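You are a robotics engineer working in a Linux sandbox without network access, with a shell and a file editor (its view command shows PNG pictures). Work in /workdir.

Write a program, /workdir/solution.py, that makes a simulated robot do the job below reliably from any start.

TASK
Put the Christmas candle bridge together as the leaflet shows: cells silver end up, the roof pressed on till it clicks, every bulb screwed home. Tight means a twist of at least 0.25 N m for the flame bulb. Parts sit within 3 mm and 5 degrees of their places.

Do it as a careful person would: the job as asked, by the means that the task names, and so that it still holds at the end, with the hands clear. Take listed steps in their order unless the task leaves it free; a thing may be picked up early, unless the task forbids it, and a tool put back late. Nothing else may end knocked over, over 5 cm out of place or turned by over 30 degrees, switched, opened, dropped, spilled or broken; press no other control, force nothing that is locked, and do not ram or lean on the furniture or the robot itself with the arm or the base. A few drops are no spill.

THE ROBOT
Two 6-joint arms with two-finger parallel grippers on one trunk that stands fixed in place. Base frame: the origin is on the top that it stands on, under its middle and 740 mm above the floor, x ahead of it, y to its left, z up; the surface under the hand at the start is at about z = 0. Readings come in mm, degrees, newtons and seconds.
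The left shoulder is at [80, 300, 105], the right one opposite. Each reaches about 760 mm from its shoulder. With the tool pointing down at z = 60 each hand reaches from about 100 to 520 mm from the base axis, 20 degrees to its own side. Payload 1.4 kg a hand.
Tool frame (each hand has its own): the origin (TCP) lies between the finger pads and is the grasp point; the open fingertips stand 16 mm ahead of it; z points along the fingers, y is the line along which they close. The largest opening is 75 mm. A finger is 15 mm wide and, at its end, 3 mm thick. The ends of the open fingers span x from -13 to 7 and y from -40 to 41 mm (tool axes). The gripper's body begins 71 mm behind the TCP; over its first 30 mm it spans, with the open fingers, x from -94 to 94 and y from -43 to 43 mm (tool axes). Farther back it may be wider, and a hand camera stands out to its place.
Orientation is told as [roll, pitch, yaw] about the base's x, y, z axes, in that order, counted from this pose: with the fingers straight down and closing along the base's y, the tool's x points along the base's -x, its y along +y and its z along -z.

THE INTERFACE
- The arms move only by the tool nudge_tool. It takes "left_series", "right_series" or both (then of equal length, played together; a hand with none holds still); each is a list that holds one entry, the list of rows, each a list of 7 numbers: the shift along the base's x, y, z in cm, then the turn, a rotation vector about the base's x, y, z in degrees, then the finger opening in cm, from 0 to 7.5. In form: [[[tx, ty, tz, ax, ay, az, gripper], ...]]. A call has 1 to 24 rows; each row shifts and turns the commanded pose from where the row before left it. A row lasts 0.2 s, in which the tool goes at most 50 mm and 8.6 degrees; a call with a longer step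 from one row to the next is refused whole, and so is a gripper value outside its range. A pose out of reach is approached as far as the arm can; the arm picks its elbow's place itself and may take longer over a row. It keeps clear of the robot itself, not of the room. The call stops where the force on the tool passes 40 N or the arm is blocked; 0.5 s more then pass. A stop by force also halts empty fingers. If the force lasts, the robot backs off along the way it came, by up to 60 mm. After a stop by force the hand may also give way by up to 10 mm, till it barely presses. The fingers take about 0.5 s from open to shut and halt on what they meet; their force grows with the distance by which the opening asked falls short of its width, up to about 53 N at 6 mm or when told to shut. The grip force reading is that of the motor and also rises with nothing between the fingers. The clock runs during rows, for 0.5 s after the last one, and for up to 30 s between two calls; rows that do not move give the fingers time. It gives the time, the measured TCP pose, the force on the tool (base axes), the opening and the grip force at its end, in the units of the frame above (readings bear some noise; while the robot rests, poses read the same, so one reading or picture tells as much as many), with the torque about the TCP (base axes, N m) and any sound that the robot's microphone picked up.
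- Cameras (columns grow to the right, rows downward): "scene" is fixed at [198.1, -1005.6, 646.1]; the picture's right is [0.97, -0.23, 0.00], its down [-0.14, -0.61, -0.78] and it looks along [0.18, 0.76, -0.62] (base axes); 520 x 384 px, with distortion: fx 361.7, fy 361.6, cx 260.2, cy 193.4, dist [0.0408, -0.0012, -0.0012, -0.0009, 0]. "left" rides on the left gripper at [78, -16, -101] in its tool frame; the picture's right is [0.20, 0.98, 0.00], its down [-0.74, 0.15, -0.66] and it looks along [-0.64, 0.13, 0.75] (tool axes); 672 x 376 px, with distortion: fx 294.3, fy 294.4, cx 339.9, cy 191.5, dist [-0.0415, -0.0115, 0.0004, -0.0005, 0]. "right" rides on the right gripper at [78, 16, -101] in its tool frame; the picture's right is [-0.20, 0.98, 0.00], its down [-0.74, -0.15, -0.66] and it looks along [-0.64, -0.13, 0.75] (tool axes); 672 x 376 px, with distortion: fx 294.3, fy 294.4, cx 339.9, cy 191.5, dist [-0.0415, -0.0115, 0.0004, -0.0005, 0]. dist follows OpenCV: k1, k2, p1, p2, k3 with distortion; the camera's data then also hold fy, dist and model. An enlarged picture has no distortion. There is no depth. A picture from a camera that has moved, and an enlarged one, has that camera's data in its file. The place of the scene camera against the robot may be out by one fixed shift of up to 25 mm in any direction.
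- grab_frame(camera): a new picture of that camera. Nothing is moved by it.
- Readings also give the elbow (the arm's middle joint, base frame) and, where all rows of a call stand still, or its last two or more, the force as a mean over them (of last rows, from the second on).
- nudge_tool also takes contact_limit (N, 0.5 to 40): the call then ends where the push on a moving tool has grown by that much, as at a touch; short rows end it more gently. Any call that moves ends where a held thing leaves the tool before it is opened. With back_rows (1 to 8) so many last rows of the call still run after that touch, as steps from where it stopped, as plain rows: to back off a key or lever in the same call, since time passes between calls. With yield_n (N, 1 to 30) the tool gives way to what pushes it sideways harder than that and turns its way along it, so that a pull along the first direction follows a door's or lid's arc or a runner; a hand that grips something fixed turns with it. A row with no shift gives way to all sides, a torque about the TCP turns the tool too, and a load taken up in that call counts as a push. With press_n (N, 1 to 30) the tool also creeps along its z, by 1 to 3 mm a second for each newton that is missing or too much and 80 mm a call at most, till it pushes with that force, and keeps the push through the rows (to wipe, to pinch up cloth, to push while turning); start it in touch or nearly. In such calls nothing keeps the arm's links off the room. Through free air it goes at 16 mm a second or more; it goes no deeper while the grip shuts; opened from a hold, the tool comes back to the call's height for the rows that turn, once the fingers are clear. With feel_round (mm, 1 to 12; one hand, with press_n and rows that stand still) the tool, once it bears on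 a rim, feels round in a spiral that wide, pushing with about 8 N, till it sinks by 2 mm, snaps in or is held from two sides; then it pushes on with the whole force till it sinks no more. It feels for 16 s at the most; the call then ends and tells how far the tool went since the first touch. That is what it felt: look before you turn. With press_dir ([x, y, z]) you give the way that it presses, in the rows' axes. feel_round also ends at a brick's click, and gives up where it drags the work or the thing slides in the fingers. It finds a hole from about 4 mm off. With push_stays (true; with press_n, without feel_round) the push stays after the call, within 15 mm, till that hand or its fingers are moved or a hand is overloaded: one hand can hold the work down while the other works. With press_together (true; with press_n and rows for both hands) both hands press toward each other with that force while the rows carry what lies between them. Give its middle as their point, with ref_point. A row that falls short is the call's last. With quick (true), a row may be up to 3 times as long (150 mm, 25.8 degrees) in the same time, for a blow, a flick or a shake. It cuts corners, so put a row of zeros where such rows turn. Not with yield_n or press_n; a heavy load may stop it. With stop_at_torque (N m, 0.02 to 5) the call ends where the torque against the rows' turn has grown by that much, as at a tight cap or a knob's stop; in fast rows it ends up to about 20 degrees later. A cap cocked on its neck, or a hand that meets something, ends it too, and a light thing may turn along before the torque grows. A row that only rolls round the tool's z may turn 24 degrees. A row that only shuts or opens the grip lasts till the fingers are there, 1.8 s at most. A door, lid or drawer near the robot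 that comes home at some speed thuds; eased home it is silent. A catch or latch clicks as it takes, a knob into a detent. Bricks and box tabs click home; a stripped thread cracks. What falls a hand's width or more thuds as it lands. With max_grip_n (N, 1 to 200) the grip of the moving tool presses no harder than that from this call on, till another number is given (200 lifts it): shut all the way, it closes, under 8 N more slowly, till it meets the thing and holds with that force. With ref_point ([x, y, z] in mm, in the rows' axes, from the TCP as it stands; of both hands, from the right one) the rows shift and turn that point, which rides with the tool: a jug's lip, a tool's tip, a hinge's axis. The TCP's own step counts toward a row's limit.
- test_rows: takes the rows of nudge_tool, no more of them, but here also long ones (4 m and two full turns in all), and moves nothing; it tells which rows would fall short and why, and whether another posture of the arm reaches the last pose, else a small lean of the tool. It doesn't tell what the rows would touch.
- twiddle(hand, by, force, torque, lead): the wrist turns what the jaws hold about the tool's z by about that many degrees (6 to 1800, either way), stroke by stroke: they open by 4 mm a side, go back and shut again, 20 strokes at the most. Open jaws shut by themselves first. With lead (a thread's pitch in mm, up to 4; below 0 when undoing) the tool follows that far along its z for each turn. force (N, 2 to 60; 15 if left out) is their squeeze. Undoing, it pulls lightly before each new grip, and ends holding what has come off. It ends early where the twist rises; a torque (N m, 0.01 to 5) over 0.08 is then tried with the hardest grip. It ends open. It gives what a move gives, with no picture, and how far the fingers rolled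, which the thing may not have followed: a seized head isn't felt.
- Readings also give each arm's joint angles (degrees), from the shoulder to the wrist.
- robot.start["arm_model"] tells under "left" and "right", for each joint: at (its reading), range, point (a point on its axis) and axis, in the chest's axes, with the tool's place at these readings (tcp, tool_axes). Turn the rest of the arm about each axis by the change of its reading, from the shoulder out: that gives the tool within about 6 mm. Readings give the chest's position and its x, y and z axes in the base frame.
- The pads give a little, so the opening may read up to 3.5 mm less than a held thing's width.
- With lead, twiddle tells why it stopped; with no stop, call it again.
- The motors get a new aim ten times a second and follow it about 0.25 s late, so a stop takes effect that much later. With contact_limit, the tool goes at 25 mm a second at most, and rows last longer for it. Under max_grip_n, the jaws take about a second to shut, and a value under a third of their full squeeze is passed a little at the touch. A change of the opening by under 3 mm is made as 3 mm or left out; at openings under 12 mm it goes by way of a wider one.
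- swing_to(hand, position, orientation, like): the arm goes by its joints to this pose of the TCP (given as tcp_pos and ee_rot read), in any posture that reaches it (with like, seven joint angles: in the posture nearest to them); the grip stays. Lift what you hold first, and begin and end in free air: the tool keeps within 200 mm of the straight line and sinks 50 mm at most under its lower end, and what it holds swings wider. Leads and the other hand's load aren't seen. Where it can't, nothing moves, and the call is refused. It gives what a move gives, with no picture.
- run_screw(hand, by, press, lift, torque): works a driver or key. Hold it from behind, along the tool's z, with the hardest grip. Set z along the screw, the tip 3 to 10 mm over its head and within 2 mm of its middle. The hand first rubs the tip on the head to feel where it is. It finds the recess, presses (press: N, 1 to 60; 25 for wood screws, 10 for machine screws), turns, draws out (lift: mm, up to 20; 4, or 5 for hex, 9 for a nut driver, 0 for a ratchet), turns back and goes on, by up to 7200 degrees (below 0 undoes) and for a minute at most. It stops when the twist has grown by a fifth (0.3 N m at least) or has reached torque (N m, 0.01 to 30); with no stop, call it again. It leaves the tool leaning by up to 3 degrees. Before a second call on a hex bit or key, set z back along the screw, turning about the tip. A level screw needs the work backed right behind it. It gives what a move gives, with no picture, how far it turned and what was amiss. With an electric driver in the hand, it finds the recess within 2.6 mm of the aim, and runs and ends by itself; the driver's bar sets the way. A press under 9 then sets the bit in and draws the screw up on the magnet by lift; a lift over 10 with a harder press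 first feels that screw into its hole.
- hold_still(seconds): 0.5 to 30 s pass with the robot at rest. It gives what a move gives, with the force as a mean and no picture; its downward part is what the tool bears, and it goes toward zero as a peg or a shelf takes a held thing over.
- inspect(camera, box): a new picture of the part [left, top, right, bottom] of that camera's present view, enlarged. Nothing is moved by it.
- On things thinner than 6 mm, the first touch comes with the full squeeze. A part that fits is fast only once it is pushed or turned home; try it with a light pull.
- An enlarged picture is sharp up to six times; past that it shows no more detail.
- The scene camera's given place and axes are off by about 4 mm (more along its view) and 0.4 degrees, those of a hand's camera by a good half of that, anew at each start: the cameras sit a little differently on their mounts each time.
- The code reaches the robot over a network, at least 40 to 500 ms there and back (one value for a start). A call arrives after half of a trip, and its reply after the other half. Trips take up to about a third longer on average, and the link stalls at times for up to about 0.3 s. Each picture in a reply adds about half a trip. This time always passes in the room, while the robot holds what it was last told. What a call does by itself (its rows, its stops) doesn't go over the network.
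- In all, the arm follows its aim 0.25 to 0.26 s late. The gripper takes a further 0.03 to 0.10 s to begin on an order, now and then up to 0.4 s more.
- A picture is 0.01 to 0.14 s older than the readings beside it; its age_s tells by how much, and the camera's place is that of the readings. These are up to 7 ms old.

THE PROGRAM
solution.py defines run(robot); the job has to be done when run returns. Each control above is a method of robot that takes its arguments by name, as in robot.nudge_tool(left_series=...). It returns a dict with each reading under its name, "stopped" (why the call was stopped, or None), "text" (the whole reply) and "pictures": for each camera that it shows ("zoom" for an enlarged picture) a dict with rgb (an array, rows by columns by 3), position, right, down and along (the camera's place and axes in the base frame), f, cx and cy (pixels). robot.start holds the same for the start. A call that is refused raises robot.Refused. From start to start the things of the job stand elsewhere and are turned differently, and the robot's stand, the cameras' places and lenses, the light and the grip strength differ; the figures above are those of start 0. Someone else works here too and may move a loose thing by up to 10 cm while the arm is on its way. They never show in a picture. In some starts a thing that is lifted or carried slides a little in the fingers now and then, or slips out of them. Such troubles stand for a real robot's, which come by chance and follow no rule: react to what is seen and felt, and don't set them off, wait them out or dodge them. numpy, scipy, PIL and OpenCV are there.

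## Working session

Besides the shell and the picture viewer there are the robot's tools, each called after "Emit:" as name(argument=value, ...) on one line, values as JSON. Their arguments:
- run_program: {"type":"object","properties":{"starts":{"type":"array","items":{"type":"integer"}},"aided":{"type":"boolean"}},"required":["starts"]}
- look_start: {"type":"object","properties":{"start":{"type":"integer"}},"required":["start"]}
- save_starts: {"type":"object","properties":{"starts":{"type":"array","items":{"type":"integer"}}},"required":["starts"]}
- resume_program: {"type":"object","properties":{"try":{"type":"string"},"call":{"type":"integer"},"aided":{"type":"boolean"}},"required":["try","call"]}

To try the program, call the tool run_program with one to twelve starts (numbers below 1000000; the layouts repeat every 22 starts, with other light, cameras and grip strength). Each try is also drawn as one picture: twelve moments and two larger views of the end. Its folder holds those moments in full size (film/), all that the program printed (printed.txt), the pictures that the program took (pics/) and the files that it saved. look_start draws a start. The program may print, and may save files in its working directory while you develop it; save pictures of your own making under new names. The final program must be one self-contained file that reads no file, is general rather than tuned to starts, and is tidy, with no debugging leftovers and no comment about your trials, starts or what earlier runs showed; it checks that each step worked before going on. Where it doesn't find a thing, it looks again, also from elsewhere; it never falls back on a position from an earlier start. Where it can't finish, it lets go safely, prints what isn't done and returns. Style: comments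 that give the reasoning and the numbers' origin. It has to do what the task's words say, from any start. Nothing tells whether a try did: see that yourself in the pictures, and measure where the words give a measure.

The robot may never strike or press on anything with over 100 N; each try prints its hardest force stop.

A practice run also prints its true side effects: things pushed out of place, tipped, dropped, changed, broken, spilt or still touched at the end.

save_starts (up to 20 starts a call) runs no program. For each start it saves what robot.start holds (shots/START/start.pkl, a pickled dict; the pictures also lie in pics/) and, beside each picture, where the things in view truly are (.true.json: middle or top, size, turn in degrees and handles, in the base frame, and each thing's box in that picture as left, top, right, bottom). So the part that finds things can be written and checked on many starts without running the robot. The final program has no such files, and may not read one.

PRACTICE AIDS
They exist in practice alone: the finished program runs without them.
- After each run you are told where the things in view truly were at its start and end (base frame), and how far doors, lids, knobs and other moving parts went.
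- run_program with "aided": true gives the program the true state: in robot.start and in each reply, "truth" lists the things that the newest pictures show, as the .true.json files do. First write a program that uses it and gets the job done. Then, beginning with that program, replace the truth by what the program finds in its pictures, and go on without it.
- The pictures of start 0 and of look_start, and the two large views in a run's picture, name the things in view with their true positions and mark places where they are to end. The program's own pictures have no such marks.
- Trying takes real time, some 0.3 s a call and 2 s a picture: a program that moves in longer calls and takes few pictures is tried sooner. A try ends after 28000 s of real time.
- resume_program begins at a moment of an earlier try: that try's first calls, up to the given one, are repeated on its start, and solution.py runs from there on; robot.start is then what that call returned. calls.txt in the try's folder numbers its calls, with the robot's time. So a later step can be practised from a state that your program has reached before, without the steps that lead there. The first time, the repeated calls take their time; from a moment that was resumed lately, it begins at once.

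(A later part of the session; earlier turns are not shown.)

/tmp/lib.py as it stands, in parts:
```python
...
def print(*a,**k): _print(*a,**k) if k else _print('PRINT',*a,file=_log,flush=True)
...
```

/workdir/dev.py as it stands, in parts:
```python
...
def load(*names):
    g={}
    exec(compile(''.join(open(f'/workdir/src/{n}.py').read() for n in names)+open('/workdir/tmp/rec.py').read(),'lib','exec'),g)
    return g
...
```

Emit:
run_program(starts=[44,45,50,55,56,61], aided=true)

```text
start 44: the program ran to its end; ended at 2210 s after 1275 calls; force stops 0; side effects: none; picture: runs/031_start44/film.png
truly, at the start (base frame, mm): drip dish middle [259.0, 197.0, 6.0], turned 6.0 degrees; candle sleeve middle [231.0, 22.0, 31.0], turned -140.0 degrees; drip dish middle [602.0, 72.0, 6.0], turned -150.0 degrees; candle sleeve middle [349.0, 116.0, 31.0], turned 28.0 degrees; drip dish middle [277.0, 119.0, 6.0], turned -6.0 degrees; candle sleeve middle [289.0, 69.0, 31.0], turned 10.0 degrees; candle sleeve middle [210.0, 101.0, 31.0], turned 149.0 degrees; drip dish middle [484.0, -174.0, 6.0], turned -148.0 degrees; candle sleeve middle [218.0, -77.0, 31.0], turned -45.0 degrees; green cell middle [472.0, -322.0, 25.0], turned 45.0 degrees; green cell middle [200.0, -475.0, 25.0], turned -53.0 degrees; flame bulb middle [349.0, -586.0, 10.0], turned 82.0 degrees; flame bulb middle [312.0, -457.0, 10.0], turned -82.0 degrees; flame bulb middle [171.0, -389.0, 10.0], turned -153.0 degrees; flame bulb middle [220.0, -535.0, 10.0], turned -28.0 degrees; flame bulb middle [326.0, -652.0, 10.0], turned -134.0 degrees
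truly, at the end (base frame, mm): drip dish middle [413.0, -278.0, 70.0], turned -18.0 degrees; candle sleeve middle [413.0, -134.0, 98.0], turned -155.0 degrees; drip dish middle [414.0, -134.0, 70.0], turned -160.0 degrees; candle sleeve middle [414.0, -62.0, 74.0], turned 2.0 degrees; drip dish middle [414.0, -61.0, 46.0], turned -26.0 degrees; candle sleeve middle [413.0, -206.0, 122.0], turned 5.0 degrees; drip dish middle [412.0, -350.0, 46.0], turned -163.0 degrees; candle sleeve middle [413.0, -277.0, 98.0], turned 60.0 degrees; drip dish middle [413.0, -206.0, 94.0], turned -126.0 degrees; candle sleeve middle [411.0, -349.0, 74.0], turned -111.0 degrees; flame bulb middle [413.0, -206.0, 172.0], turned 94.0 degrees; flame bulb middle [412.0, -350.0, 124.0], turned 51.0 degrees; flame bulb middle [413.0, -134.0, 148.0], turned 6.0 degrees; flame bulb middle [414.0, -62.0, 124.0], turned 37.0 degrees; flame bulb middle [412.0, -278.0, 148.0], turned 56.0 degrees; cottage roof middle [343.0, -205.0, 67.0], turned 90.0 degrees
VERDICT ['green cell []']
done 18 troubles 0 calls 1275 t 2206.8 cpu 61

start 45: the program ran to its end; ended at 2344 s after 1403 calls; force stops 0; side effects: none; picture: runs/031_start45/film.png
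truly, at the start (base frame, mm): drip dish middle [255.0, 120.0, 6.0], turned -81.0 degrees; candle sleeve middle [360.0, -95.0, 22.0], turned -127.0 degrees; drip dish middle [131.0, 151.0, 6.0], turned -84.0 degrees; candle sleeve middle [359.0, 220.0, 31.0], turned -7.0 degrees; drip dish middle [579.0, -99.0, 6.0], turned 53.0 degrees; candle sleeve middle [315.0, 115.0, 31.0], turned -70.0 degrees; drip dish middle [556.0, -3.0, 6.0], turned -81.0 degrees; candle sleeve middle [259.0, 19.0, 31.0], turned 122.0 degrees; drip dish middle [187.0, 81.0, 6.0], turned -23.0 degrees; candle sleeve middle [244.0, 106.0, 43.0], turned 8.0 degrees; green cell middle [197.0, -235.0, 25.0], turned 117.0 degrees; green cell middle [167.0, -486.0, 30.0], turned -96.0 degrees; flame bulb middle [433.0, -703.0, 10.0], turned -25.0 degrees; flame bulb middle [390.0, -809.0, 10.0], turned 150.0 degrees; flame bulb middle [426.0, -615.0, 10.0], turned -91.0 degrees; flame bulb middle [236.0, -715.0, 10.0], turned 36.0 degrees
truly, at the end (base frame, mm): drip dish middle [414.0, -300.0, 94.0], turned 173.0 degrees; candle sleeve middle [414.0, -299.0, 122.0], turned -62.0 degrees; drip dish middle [414.0, -228.0, 70.0], turned -162.0 degrees; candle sleeve middle [414.0, -371.0, 98.0], turned -10.0 degrees; drip dish middle [414.0, -155.0, 46.0], turned 113.0 degrees; candle sleeve middle [414.0, -227.0, 98.0], turned 128.0 degrees; drip dish middle [415.0, -371.0, 70.0], turned -62.0 degrees; candle sleeve middle [413.0, -443.0, 74.0], turned 32.0 degrees; drip dish middle [414.0, -442.0, 46.0], turned 108.0 degrees; candle sleeve middle [413.0, -155.0, 74.0], turned 57.0 degrees; flame bulb middle [414.0, -299.0, 172.0], turned -63.0 degrees; flame bulb middle [414.0, -443.0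, 124.0], turned -45.0 degrees; flame bulb middle [414.0, -155.0, 124.0], turned -9.0 degrees; cottage roof middle [344.0, -299.0, 67.0], turned 90.0 degrees; cell holder middle [170.0, -467.0, 11.0], turned -95.0 degrees; bulb holder middle [390.0, -645.0, 9.0], turned -90.0 degrees
VERDICT ['green cell []']
done 18 troubles 6 calls 1403 t 2341.6 cpu 85

start 50: the program ran to its end; ended at 2007 s after 1401 calls; force stops 0; side effects: none; picture: runs/031_start50/film.png
truly, at the start (base frame, mm): drip dish middle [213.0, 450.0, 6.0], turned -1.0 degrees; candle sleeve middle [221.0, 396.0, 31.0], turned -154.0 degrees; drip dish middle [173.0, 58.0, 6.0], turned -112.0 degrees; candle sleeve middle [465.0, 291.0, 31.0], turned 160.0 degrees; drip dish middle [539.0, 110.0, 6.0], turned -63.0 degrees; candle sleeve middle [476.0, 207.0, 31.0], turned 107.0 degrees; drip dish middle [318.0, 248.0, 6.0], turned 131.0 degrees; candle sleeve middle [209.0, -15.0, 31.0], turned -143.0 degrees; drip dish middle [213.0, 188.0, 6.0], turned 73.0 degrees; candle sleeve middle [217.0, 302.0, 31.0], turned -135.0 degrees; green cell middle [201.0, -58.0, 25.0], turned 17.0 degrees; green cell middle [465.0, -294.0, 25.0], turned 86.0 degrees; flame bulb middle [356.0, -568.0, 10.0], turned -88.0 degrees; flame bulb middle [265.0, -462.0, 10.0], turned -151.0 degrees; flame bulb middle [461.0, -529.0, 10.0], turned 30.0 degrees; flame bulb middle [347.0, -416.0, 10.0], turned -125.0 degrees
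truly, at the end (base frame, mm): drip dish middle [411.0, -49.0, 94.0], turned 180.0 degrees; candle sleeve middle [412.0, -121.0, 98.0], turned 84.0 degrees; drip dish middle [412.0, -193.0, 46.0], turned -64.0 degrees; candle sleeve middle [412.0, 23.0, 98.0], turned 80.0 degrees; drip dish middle [411.0, 23.0, 70.0], turned -114.0 degrees; candle sleeve middle [411.0, -49.0, 122.0], turned 36.0 degrees; drip dish middle [411.0, 95.0, 46.0], turned 130.0 degrees; candle sleeve middle [411.0, -193.0, 74.0], turned -157.0 degrees; drip dish middle [411.0, -121.0, 70.0], turned 53.0 degrees; candle sleeve middle [412.0, 94.0, 74.0], turned -163.0 degrees; flame bulb middle [412.0, 95.0, 124.0], turned -10.0 degrees; flame bulb middle [412.0, -193.0, 124.0], turned 37.0 degrees; flame bulb middle [412.0, -121.0, 148.0], turned -14.0 degrees; flame bulb middle [412.0, -49.0, 172.0], turned 25.0 degrees; flame bulb middle [412.0, 23.0, 148.0], turned 40.0 degrees; cottage roof middle [342.0, -49.0, 67.0], turned 90.0 degrees
VERDICT ['green cell []']
done 18 troubles 1 calls 1401 t 2005.8 cpu 75

start 55: the program ran to its end; ended at 1996 s after 1187 calls; force stops 0; side effects: none; picture: runs/031_start55/film.png
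truly, at the start (base frame, mm): drip dish middle [343.0, 276.0, 6.0], turned -79.0 degrees; candle sleeve middle [378.0, -64.0, 43.0], turned 112.0 degrees; drip dish middle [284.0, 147.0, 6.0], turned 67.0 degrees; candle sleeve middle [486.0, -186.0, 31.0], turned -71.0 degrees; drip dish middle [251.0, -122.0, 6.0], turned 66.0 degrees; candle sleeve middle [436.0, 2.0, 31.0], turned 140.0 degrees; drip dish middle [183.0, -42.0, 6.0], turned 158.0 degrees; candle sleeve middle [265.0, 77.0, 43.0], turned -100.0 degrees; candle sleeve middle [276.0, -63.0, 31.0], turned 27.0 degrees; green cell middle [167.0, -306.0, 25.0], turned -30.0 degrees; green cell middle [255.0, -785.0, 25.0], turned 177.0 degrees; flame bulb middle [347.0, -687.0, 10.0], turned 155.0 degrees; flame bulb middle [435.0, -547.0, 10.0], turned 133.0 degrees; flame bulb middle [264.0, -720.0, 10.0], turned 9.0 degrees; flame bulb middle [263.0, -606.0, 10.0], turned 112.0 degrees; flame bulb middle [409.0, -588.0, 10.0], turned 117.0 degrees
truly, at the end (base frame, mm): drip dish middle [412.0, -227.0, 70.0], turned 161.0 degrees; drip dish middle [413.0, -155.0, 46.0], turned 126.0 degrees; candle sleeve middle [412.0, -299.0, 122.0], turned 153.0 degrees; drip dish middle [413.0, -371.0, 70.0], turned -78.0 degrees; candle sleeve middle [412.0, -371.0, 98.0], turned 17.0 degrees; drip dish middle [413.0, -442.0, 46.0], turned -43.0 degrees; candle sleeve middle [412.0, -443.0, 74.0], turned -146.0 degrees; drip dish middle [412.0, -299.0, 94.0], turned 1.0 degrees; green cell middle [342.0, -284.0, 43.0], turned -63.0 degrees; flame bulb middle [413.0, -227.0, 148.0], turned -171.0 degrees; flame bulb middle [413.0, -371.0, 148.0], turned 28.0 degrees; flame bulb middle [412.0, -443.0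, 124.0], turned -21.0 degrees; flame bulb middle [413.0, -155.0, 124.0], turned 6.0 degrees; flame bulb middle [413.0, -299.0, 172.0], turned 30.0 degrees; cottage roof middle [343.0, -299.0, 67.0], turned -89.0 degrees; cell holder middle [255.0, -480.0, 11.0], turned -90.0 degrees
VERDICT ['green cell [(43, 0)]', 'cottage roof []']
done 18 troubles 2 calls 1187 t 1993.7 cpu 73

start 56: the program ran to its end; ended at 2408 s after 1481 calls; force stops 0; side effects: none; picture: runs/031_start56/film.png
truly, at the start (base frame, mm): drip dish middle [499.0, 310.0, 6.0], turned -133.0 degrees; candle sleeve middle [332.0, 181.0, 31.0], turned -169.0 degrees; drip dish middle [158.0, 64.0, 6.0], turned 21.0 degrees; candle sleeve middle [320.0, 400.0, 31.0], turned -101.0 degrees; drip dish middle [255.0, 61.0, 6.0], turned -110.0 degrees; candle sleeve middle [228.0, 293.0, 31.0], turned -63.0 degrees; drip dish middle [82.0, 169.0, 6.0], turned -144.0 degrees; candle sleeve middle [327.0, 355.0, 10.0], turned 90.0 degrees; candle sleeve middle [370.0, 245.0, 43.0], turned -37.0 degrees; green cell middle [247.0, -204.0, 25.0], turned -133.0 degrees; green cell middle [189.0, -312.0, 25.0], turned -136.0 degrees; flame bulb middle [338.0, -611.0, 10.0], turned -89.0 degrees; flame bulb middle [433.0, -611.0, 10.0], turned 155.0 degrees; flame bulb middle [483.0, -409.0, 10.0], turned 142.0 degrees; flame bulb middle [340.0, -359.0, 10.0], turned 55.0 degrees; flame bulb middle [480.0, -459.0, 10.0], turned 180.0 degrees
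truly, at the end (base frame, mm): drip dish middle [413.0, -27.0, 70.0], turned -170.0 degrees; candle sleeve middle [411.0, -243.0, 74.0], turned 80.0 degrees; drip dish middle [414.0, 45.0, 46.0], turned -40.0 degrees; candle sleeve middle [413.0, -27.0, 98.0], turned -63.0 degrees; drip dish middle [412.0, -171.0, 70.0], turned -121.0 degrees; candle sleeve middle [413.0, 45.0, 74.0], turned -157.0 degrees; drip dish middle [413.0, -99.0, 94.0], turned -174.0 degrees; candle sleeve middle [413.0, -99.0, 122.0], turned 123.0 degrees; drip dish middle [412.0, -243.0, 46.0], turned -37.0 degrees; candle sleeve middle [412.0, -171.0, 98.0], turned -127.0 degrees; flame bulb middle [411.0, -243.0, 124.0], turned 58.0 degrees; flame bulb middle [412.0, -99.0, 172.0], turned -64.0 degrees; flame bulb middle [413.0, -27.0, 148.0], turned 25.0 degrees; flame bulb middle [412.0, -171.0, 148.0], turned -20.0 degrees; cottage roof middle [342.0, -98.0, 67.0], turned -90.0 degrees; bulb holder middle [390.0, -445.0, 9.0], turned -90.0 degrees
VERDICT ['green cell []']
done 18 troubles 7 calls 1481 t 2405.4 cpu 76

start 61: the program ran to its end; ended at 1509 s after 1068 calls; force stops 0; side effects: none; picture: runs/031_start61/film.png
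truly, at the start (base frame, mm): drip dish middle [140.0, 239.0, 6.0], turned 38.0 degrees; candle sleeve middle [108.0, 203.0, 31.0], turned -1.0 degrees; drip dish middle [267.0, 250.0, 6.0], turned 63.0 degrees; candle sleeve middle [268.0, -21.0, 31.0], turned 130.0 degrees; candle sleeve middle [78.0, -28.0, 10.0], turned -106.0 degrees; drip dish middle [122.0, 49.0, 6.0], turned 117.0 degrees; candle sleeve middle [475.0, 90.0, 31.0], turned -50.0 degrees; drip dish middle [252.0, -86.0, 6.0], turned 134.0 degrees; candle sleeve middle [338.0, 135.0, 31.0], turned 65.0 degrees; green cell middle [514.0, -192.0, 25.0], turned -143.0 degrees; green cell middle [248.0, -333.0, 30.0], turned -109.0 degrees; flame bulb middle [290.0, -651.0, 10.0], turned 64.0 degrees; flame bulb middle [363.0, -670.0, 10.0], turned -69.0 degrees; flame bulb middle [354.0, -489.0, 10.0], turned 89.0 degrees; flame bulb middle [191.0, -413.0, 10.0], turned -8.0 degrees; flame bulb middle [422.0, -713.0, 10.0], turned -12.0 degrees
truly, at the end (base frame, mm): drip dish middle [410.0, -209.0, 94.0], turned -113.0 degrees; candle sleeve middle [106.0, 201.0, 31.0], turned -4.0 degrees; candle sleeve middle [411.0, -66.0, 74.0], turned -151.0 degrees; drip dish middle [411.0, -66.0, 46.0], turned 100.0 degrees; candle sleeve middle [411.0, -137.0, 98.0], turned 17.0 degrees; drip dish middle [410.0, -353.0, 46.0], turned 88.0 degrees; drip dish middle [409.0, -281.0, 70.0], turned 140.0 degrees; candle sleeve middle [409.0, -354.0, 74.0], turned -82.0 degrees; flame bulb middle [290.0, -651.0, 10.0], turned 64.0 degrees; flame bulb middle [363.0, -670.0, 10.0], turned -69.0 degrees; flame bulb middle [354.0, -489.0, 10.0], turned 89.0 degrees; flame bulb middle [191.0, -413.0,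 10.0], turned -8.0 degrees; flame bulb middle [422.0, -713.0, 10.0], turned -12.0 degrees; cottage roof middle [340.0, -209.0, 67.0], turned -90.0 degrees; bulb holder middle [398.0, -577.0, 9.0], turned -87.0 degrees; cell holder middle [258.0, -313.0, 11.0], turned -105.0 degrees
VERDICT ['green cell []', 'drip dish [(46, 0), (46, 0), (70, 0), (94, 0)]', 'candle sleeve [(74, 0), (74, 0), (98, 0)]', 'flame bulb []']
done 12 troubles 18 calls 1068 t 1507.3 cpu 74
```

```bash
cd /workdir; for s in 45 50 55 56 61; do echo "-- $s"; grep "TROUBLE" runs/031_start$s/dev.txt | cut -c1-190; done; cat tmp/dv.sh
```

```text
-- 45
[189] TROUBLE the way is out of reach ['attempt', 'thread', 'line_up', 'straight']
[287] TROUBLE the right arm was stopped on its way: out of reach ['attempt', 'fetch', 'take', 'go']
[293] TROUBLE the way down to the dish is not free ['attempt', 'fetch', 'take']
[309] TROUBLE the right hand was stopped: out of reach ['attempt', 'fetch', 'take', 'straight']
[452] TROUBLE the right hand does not get to its place ['attempt', 'fetch', 'take', 'settle']
[1150] TROUBLE the bulb is not where it was ['attempt', 'fetch', 'take']
-- 50
[156] TROUBLE the dish is not where it was ['attempt', 'fetch', 'take']
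-- 55
[937] TROUBLE the bulb is not where it was ['attempt', 'fetch', 'take']
[1070] TROUBLE the right hand does not get to its place ['attempt', 'fetch', 'take', 'settle']
-- 56
[389] TROUBLE the dish does not go in ['achieve', 'attempt', 'thread']
[410] TROUBLE the right hand was stopped: out of reach ['take', 'settle', 'shift', 'turn_joints']
[479] TROUBLE the right hand was stopped: out of reach ['take', 'settle', 'shift', 'turn_joints']
[813] TROUBLE the bulb does not go in ['achieve', 'attempt', 'thread']
[1040] TROUBLE the bulb does not sit in the fingers as it should ['attempt', 'fetch', 'take']
[1062] TROUBLE the bulb does not sit in the fingers as it should ['attempt', 'fetch', 'take']
[1087] TROUBLE the bulb does not sit in the fingers as it should ['attempt', 'fetch', 'take']
-- 61
[207] TROUBLE the cell does not go in ['achieve', 'attempt', 'thread']
[531] TROUBLE the left hand was stopped: out of reach ['attempt', 'fetch', 'take', 'straight']
[540] TROUBLE the left arm was stopped on its way: out of reach ['attempt', 'fetch', 'take', 'go']
[772] TROUBLE the sleeve does not go in ['achieve', 'attempt', 'thread']
[790] TROUBLE the right hand does not get to its place ['attempt', 'fetch', 'take', 'settle']
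[802] TROUBLE the right hand does not get to its place ['attempt', 'fetch', 'take', 'settle']
[908] TROUBLE the right hand was stopped: out of reach ['take', 'settle', 'shift', 'turn_joints']
[918] TROUBLE the right hand was stopped: out of reach ['take', 'settle', 'shift', 'turn_joints']
[932] TROUBLE the right hand was stopped: out of reach ['take', 'settle', 'shift', 'turn_joints']
[944] TROUBLE the right hand was stopped: out of reach ['take', 'settle', 'shift', 'turn_joints']
[954] TROUBLE the right hand was stopped: out of reach ['take', 'settle', 'shift', 'turn_joints']
[972] TROUBLE the right hand was stopped: out of reach ['take', 'settle', 'shift', 'turn_joints']
[984] TROUBLE the right hand was stopped: out of reach ['take', 'settle', 'shift', 'turn_joints']
[994] TROUBLE the right hand was stopped: out of reach ['take', 'settle', 'shift', 'turn_joints']
[1013] TROUBLE the right hand was stopped: out of reach ['take', 'settle', 'shift', 'turn_joints']
[1025] TROUBLE the right hand was stopped: out of reach ['take', 'settle', 'shift', 'turn_joints']
[1035] TROUBLE the right hand was stopped: out of reach ['take', 'settle', 'shift', 'turn_joints']
[1059] TROUBLE the right hand was stopped: out of reach ['take', 'settle', 'shift', 'turn_joints']
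#!/bin/bash
# dv.sh RUN from to : dev.txt between call numbers, without noise
awk -v a=${2:-0} -v b=${3:-99999} '{n=substr($1,2,length($1)-2)+0; if(n>=a&&n<=b) print}' /workdir/runs/$1/dev.txt | sed "s/{'stops so far[^}]*}//; s/, /,/g" | grep -v "!! .*gf [0-9.]*  *$" | grep -v checkpoint | cut -c1-${W:-170}
```

```bash
cd /workdir; W=200 tmp/dv.sh 031_start61 894 935; cat > tmp/txt.py <<'EOF'
import pickle,sys,re
D=pickle.load(open(f'runs/{sys.argv[1]}/log.pkl','rb'))
for i,(n,k,r,_) in enumerate(D['log']):
    if 'out of reach' in r.get('text',''):
        l=[x for x in r['text'].split('\n') if 'out of reach' in x][0]; h=[h for h in ('left','right') if h+'_series' in k][0]
        print(i+1+D['first'],h,len(k[h+'_series'][0]),r[h+'_tcp_pos'],r[h+'_ee_rot'],r[h+'_finger_gap'],l[l.find('out of reach'):][:170])
EOF
for s in 45 56 61; do ./py tmp/txt.py 031_start$s | head -7; done
```

```text
[894]   swing [0.3,0.7,-4.2] tilt [0.9,-0.1] F[0.3,-0.3,1.2] M[0.01,0.04,0.02] gap 19.8 gf 17.1  
[895]   sight [0.4,0.1,-4.1] tilt [0.7,-0.3] 80/96 191/210 
[896]   press 8 (24,) 59.4 [-0.3,0.9,-63.6] tilt [0.5,-0.6] F[-7.4,-3.7,2.9] M[0.11,-0.2,0.03] gap 19.8 gf 16.9  
[897]   sight [0.7,0.9,-63.0] tilt [0.4,-0.6] 49/50 146/150 
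[900]   examine sleeve 4 92/109 164/175 [-0.3,0.3,-0.3] [1.1,0.9] bridge [-0.1,-0.7,-0.2]
[900] == sleeve 3
[900] choose sleeve 3 1 cost 3.0 
[900] take sleeve right [108.0,204.0,0.0] tilt 0 lean 40 w 21.6
[907]   !! right F[0.4,0.5,0.2] M[-0.04,-0.01,-0.04] gap 33.8 gf 0.0  {'right hand out of reach,approached as far as the arm can': "row 1 (row 1: the arm would meet the robot's body; short by 2.0 mm a
[908] TROUBLE the right hand was stopped: out of reach ['take','settle','shift','turn_joints']
[909] search (array([113.28561719,200.07425258, 57.04999684]),) {'least': 1,'most': 6}
[911] searched cell:0 roof:0 dish:0 sleeve:1 bulb:5 bulb strip:1 peg strip:1 cell block:1
[911] == sleeve 3
[911] choose sleeve 3 1 cost 4.0 
[911] take sleeve right [108.0,204.0,0.0] tilt 0 lean 40 w 21.6
[917]   !! right F[-0.2,-4.6,-0.6] M[-0.01,0.0,-0.01] gap 33.8 gf 0.0  {'right hand out of reach,approached as far as the arm can': "row 2 (row 2: the arm would meet the robot's body; short by 1.0 mm 
[918] TROUBLE the right hand was stopped: out of reach ['take','settle','shift','turn_joints']
[919] search (array([114.90894308,200.63386573, 60.12733633]),) {'least': 1,'most': 6}
[925] searched cell:0 roof:0 dish:0 sleeve:1 bulb:5 bulb strip:1 peg strip:1 cell block:1
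[925] == sleeve 3
[925] choose sleeve 3 1 cost 1.3 
[925] take sleeve right [107.0,203.0,-0.0] tilt 0 lean 40 w 21.6
[931]   !! right F[0.8,2.3,1.1] M[-0.02,0.0,-0.01] gap 33.8 gf 0.0  {'right hand out of reach,approached as far as the arm can': "row 2 (row 2: the arm would meet the robot's body; short by 2.0 mm and
[932] TROUBLE the right hand was stopped: out of reach ['take','settle','shift','turn_joints']
[933] search (array([113.5721558 ,198.64775516, 57.44101244]),) {'least': 1,'most': 6}
286 right 23 [167.3, -315.5, 63.5] [-0.8, -3.6, -61.6] 53.5 out of reach, approached as far as the arm can: row 20 (row 20: the arm would meet the robot's body; short by 7.0 mm and 3.0 degrees)
308 right 5 [163.7, -312.1, 48.9] [-0.1, -9.5, -47.8] 53.5 out of reach, approached as far as the arm can: row 2 (row 2: the arm would meet the robot's body; short by 11.0 mm and 0.0 degrees)
409 right 4 [84.2, 176.9, 36.4] [-2.6, -26.1, 112.3] 53.3 out of reach, approached as far as the arm can: row 1 (row 1: the arm would meet the robot's body; short by 1.0 mm and 0.0 degrees)
478 right 5 [83.5, 175.3, 35.1] [-3.0, -25.8, 113.0] 53.4 out of reach, approached as far as the arm can: row 3 (row 3: the arm would meet the robot's body; short by 3.0 mm and 0.0 degrees)
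912 right 3 [409.9, -244.3, 128.0] [-3.6, -11.5, -6.3] 30.8 out of reach, approached as far as the arm can: row 1 (row 1: the arm can't take that pose from this posture; short by 0.0 mm and 3.0 degrees)
1215 right 3 [411.9, -169.2, 155.9] [-2.8, -32.5, -33.6] 30.8 out of reach, approached as far as the arm can: row 1 (row 1: the arm can't take that pose from this posture; short by 0.0 mm and 3.0 degrees)
530 left 5 [144.1, 236.2, 57.2] [-1.9, 15.1, 31.8] 53.4 out of reach, approached as far as the arm can: row 1 (row 1: the arm would meet the robot's body; short by 8.0 mm and 1.0 degrees)
539 left 12 [140.0, 231.5, 59.2] [-3.2, 6.1, 12.9] 53.4 out of reach, approached as far as the arm can: row 9 (row 9: the arm would meet the robot's body; short by 3.0 mm and 0.0 degrees)
907 right 3 [113.2, 204.2, 65.3] [-0.9, -42.1, 151.3] 33.8 out of reach, approached as far as the arm can: row 1 (row 1: the arm would meet the robot's body; short by 2.0 mm and 0.0 degrees)
917 right 4 [112.2, 205.1, 68.0] [-2.0, -41.5, 151.7] 33.8 out of reach, approached as far as the arm can: row 2 (row 2: the arm would meet the robot's body; short by 1.0 mm and 0.0 degrees)
931 right 4 [112.2, 203.0, 65.8] [-1.4, -41.5, 151.6] 33.8 out of reach, approached as far as the arm can: row 2 (row 2: the arm would meet the robot's body; short by 2.0 mm and 0.0 degrees)
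943 right 4 [110.8, 203.8, 67.4] [-1.6, -41.1, 151.7] 33.8 out of reach, approached as far as the arm can: row 2 (row 2: the arm would meet the robot's body; short by 2.0 mm and 0.0 degrees)
953 right 4 [110.2, 202.3, 65.5] [-1.1, -41.0, 151.7] 33.8 out of reach, approached as far as the arm can: row 1 (row 1: the arm would meet the robot's body; short by 1.0 mm and 0.0 degrees)
```

```bash
cd /workdir; wc -l src/*; df -h . | tail -1
```

```text
   180 src/a_base.py
   377 src/b_track.py
   119 src/c_things.py
   143 src/d_belief.py
   148 src/e_room.py
   205 src/f_move.py
   272 src/g_scene.py
   243 src/h_crew.py
   216 src/i_plan.py
   160 src/j_hand.py
   235 src/k_fit.py
   133 src/l_job.py
    11 src/z_run.txt
  2442 total
/dev/vda        252G  8.8G   73G  11% /
```

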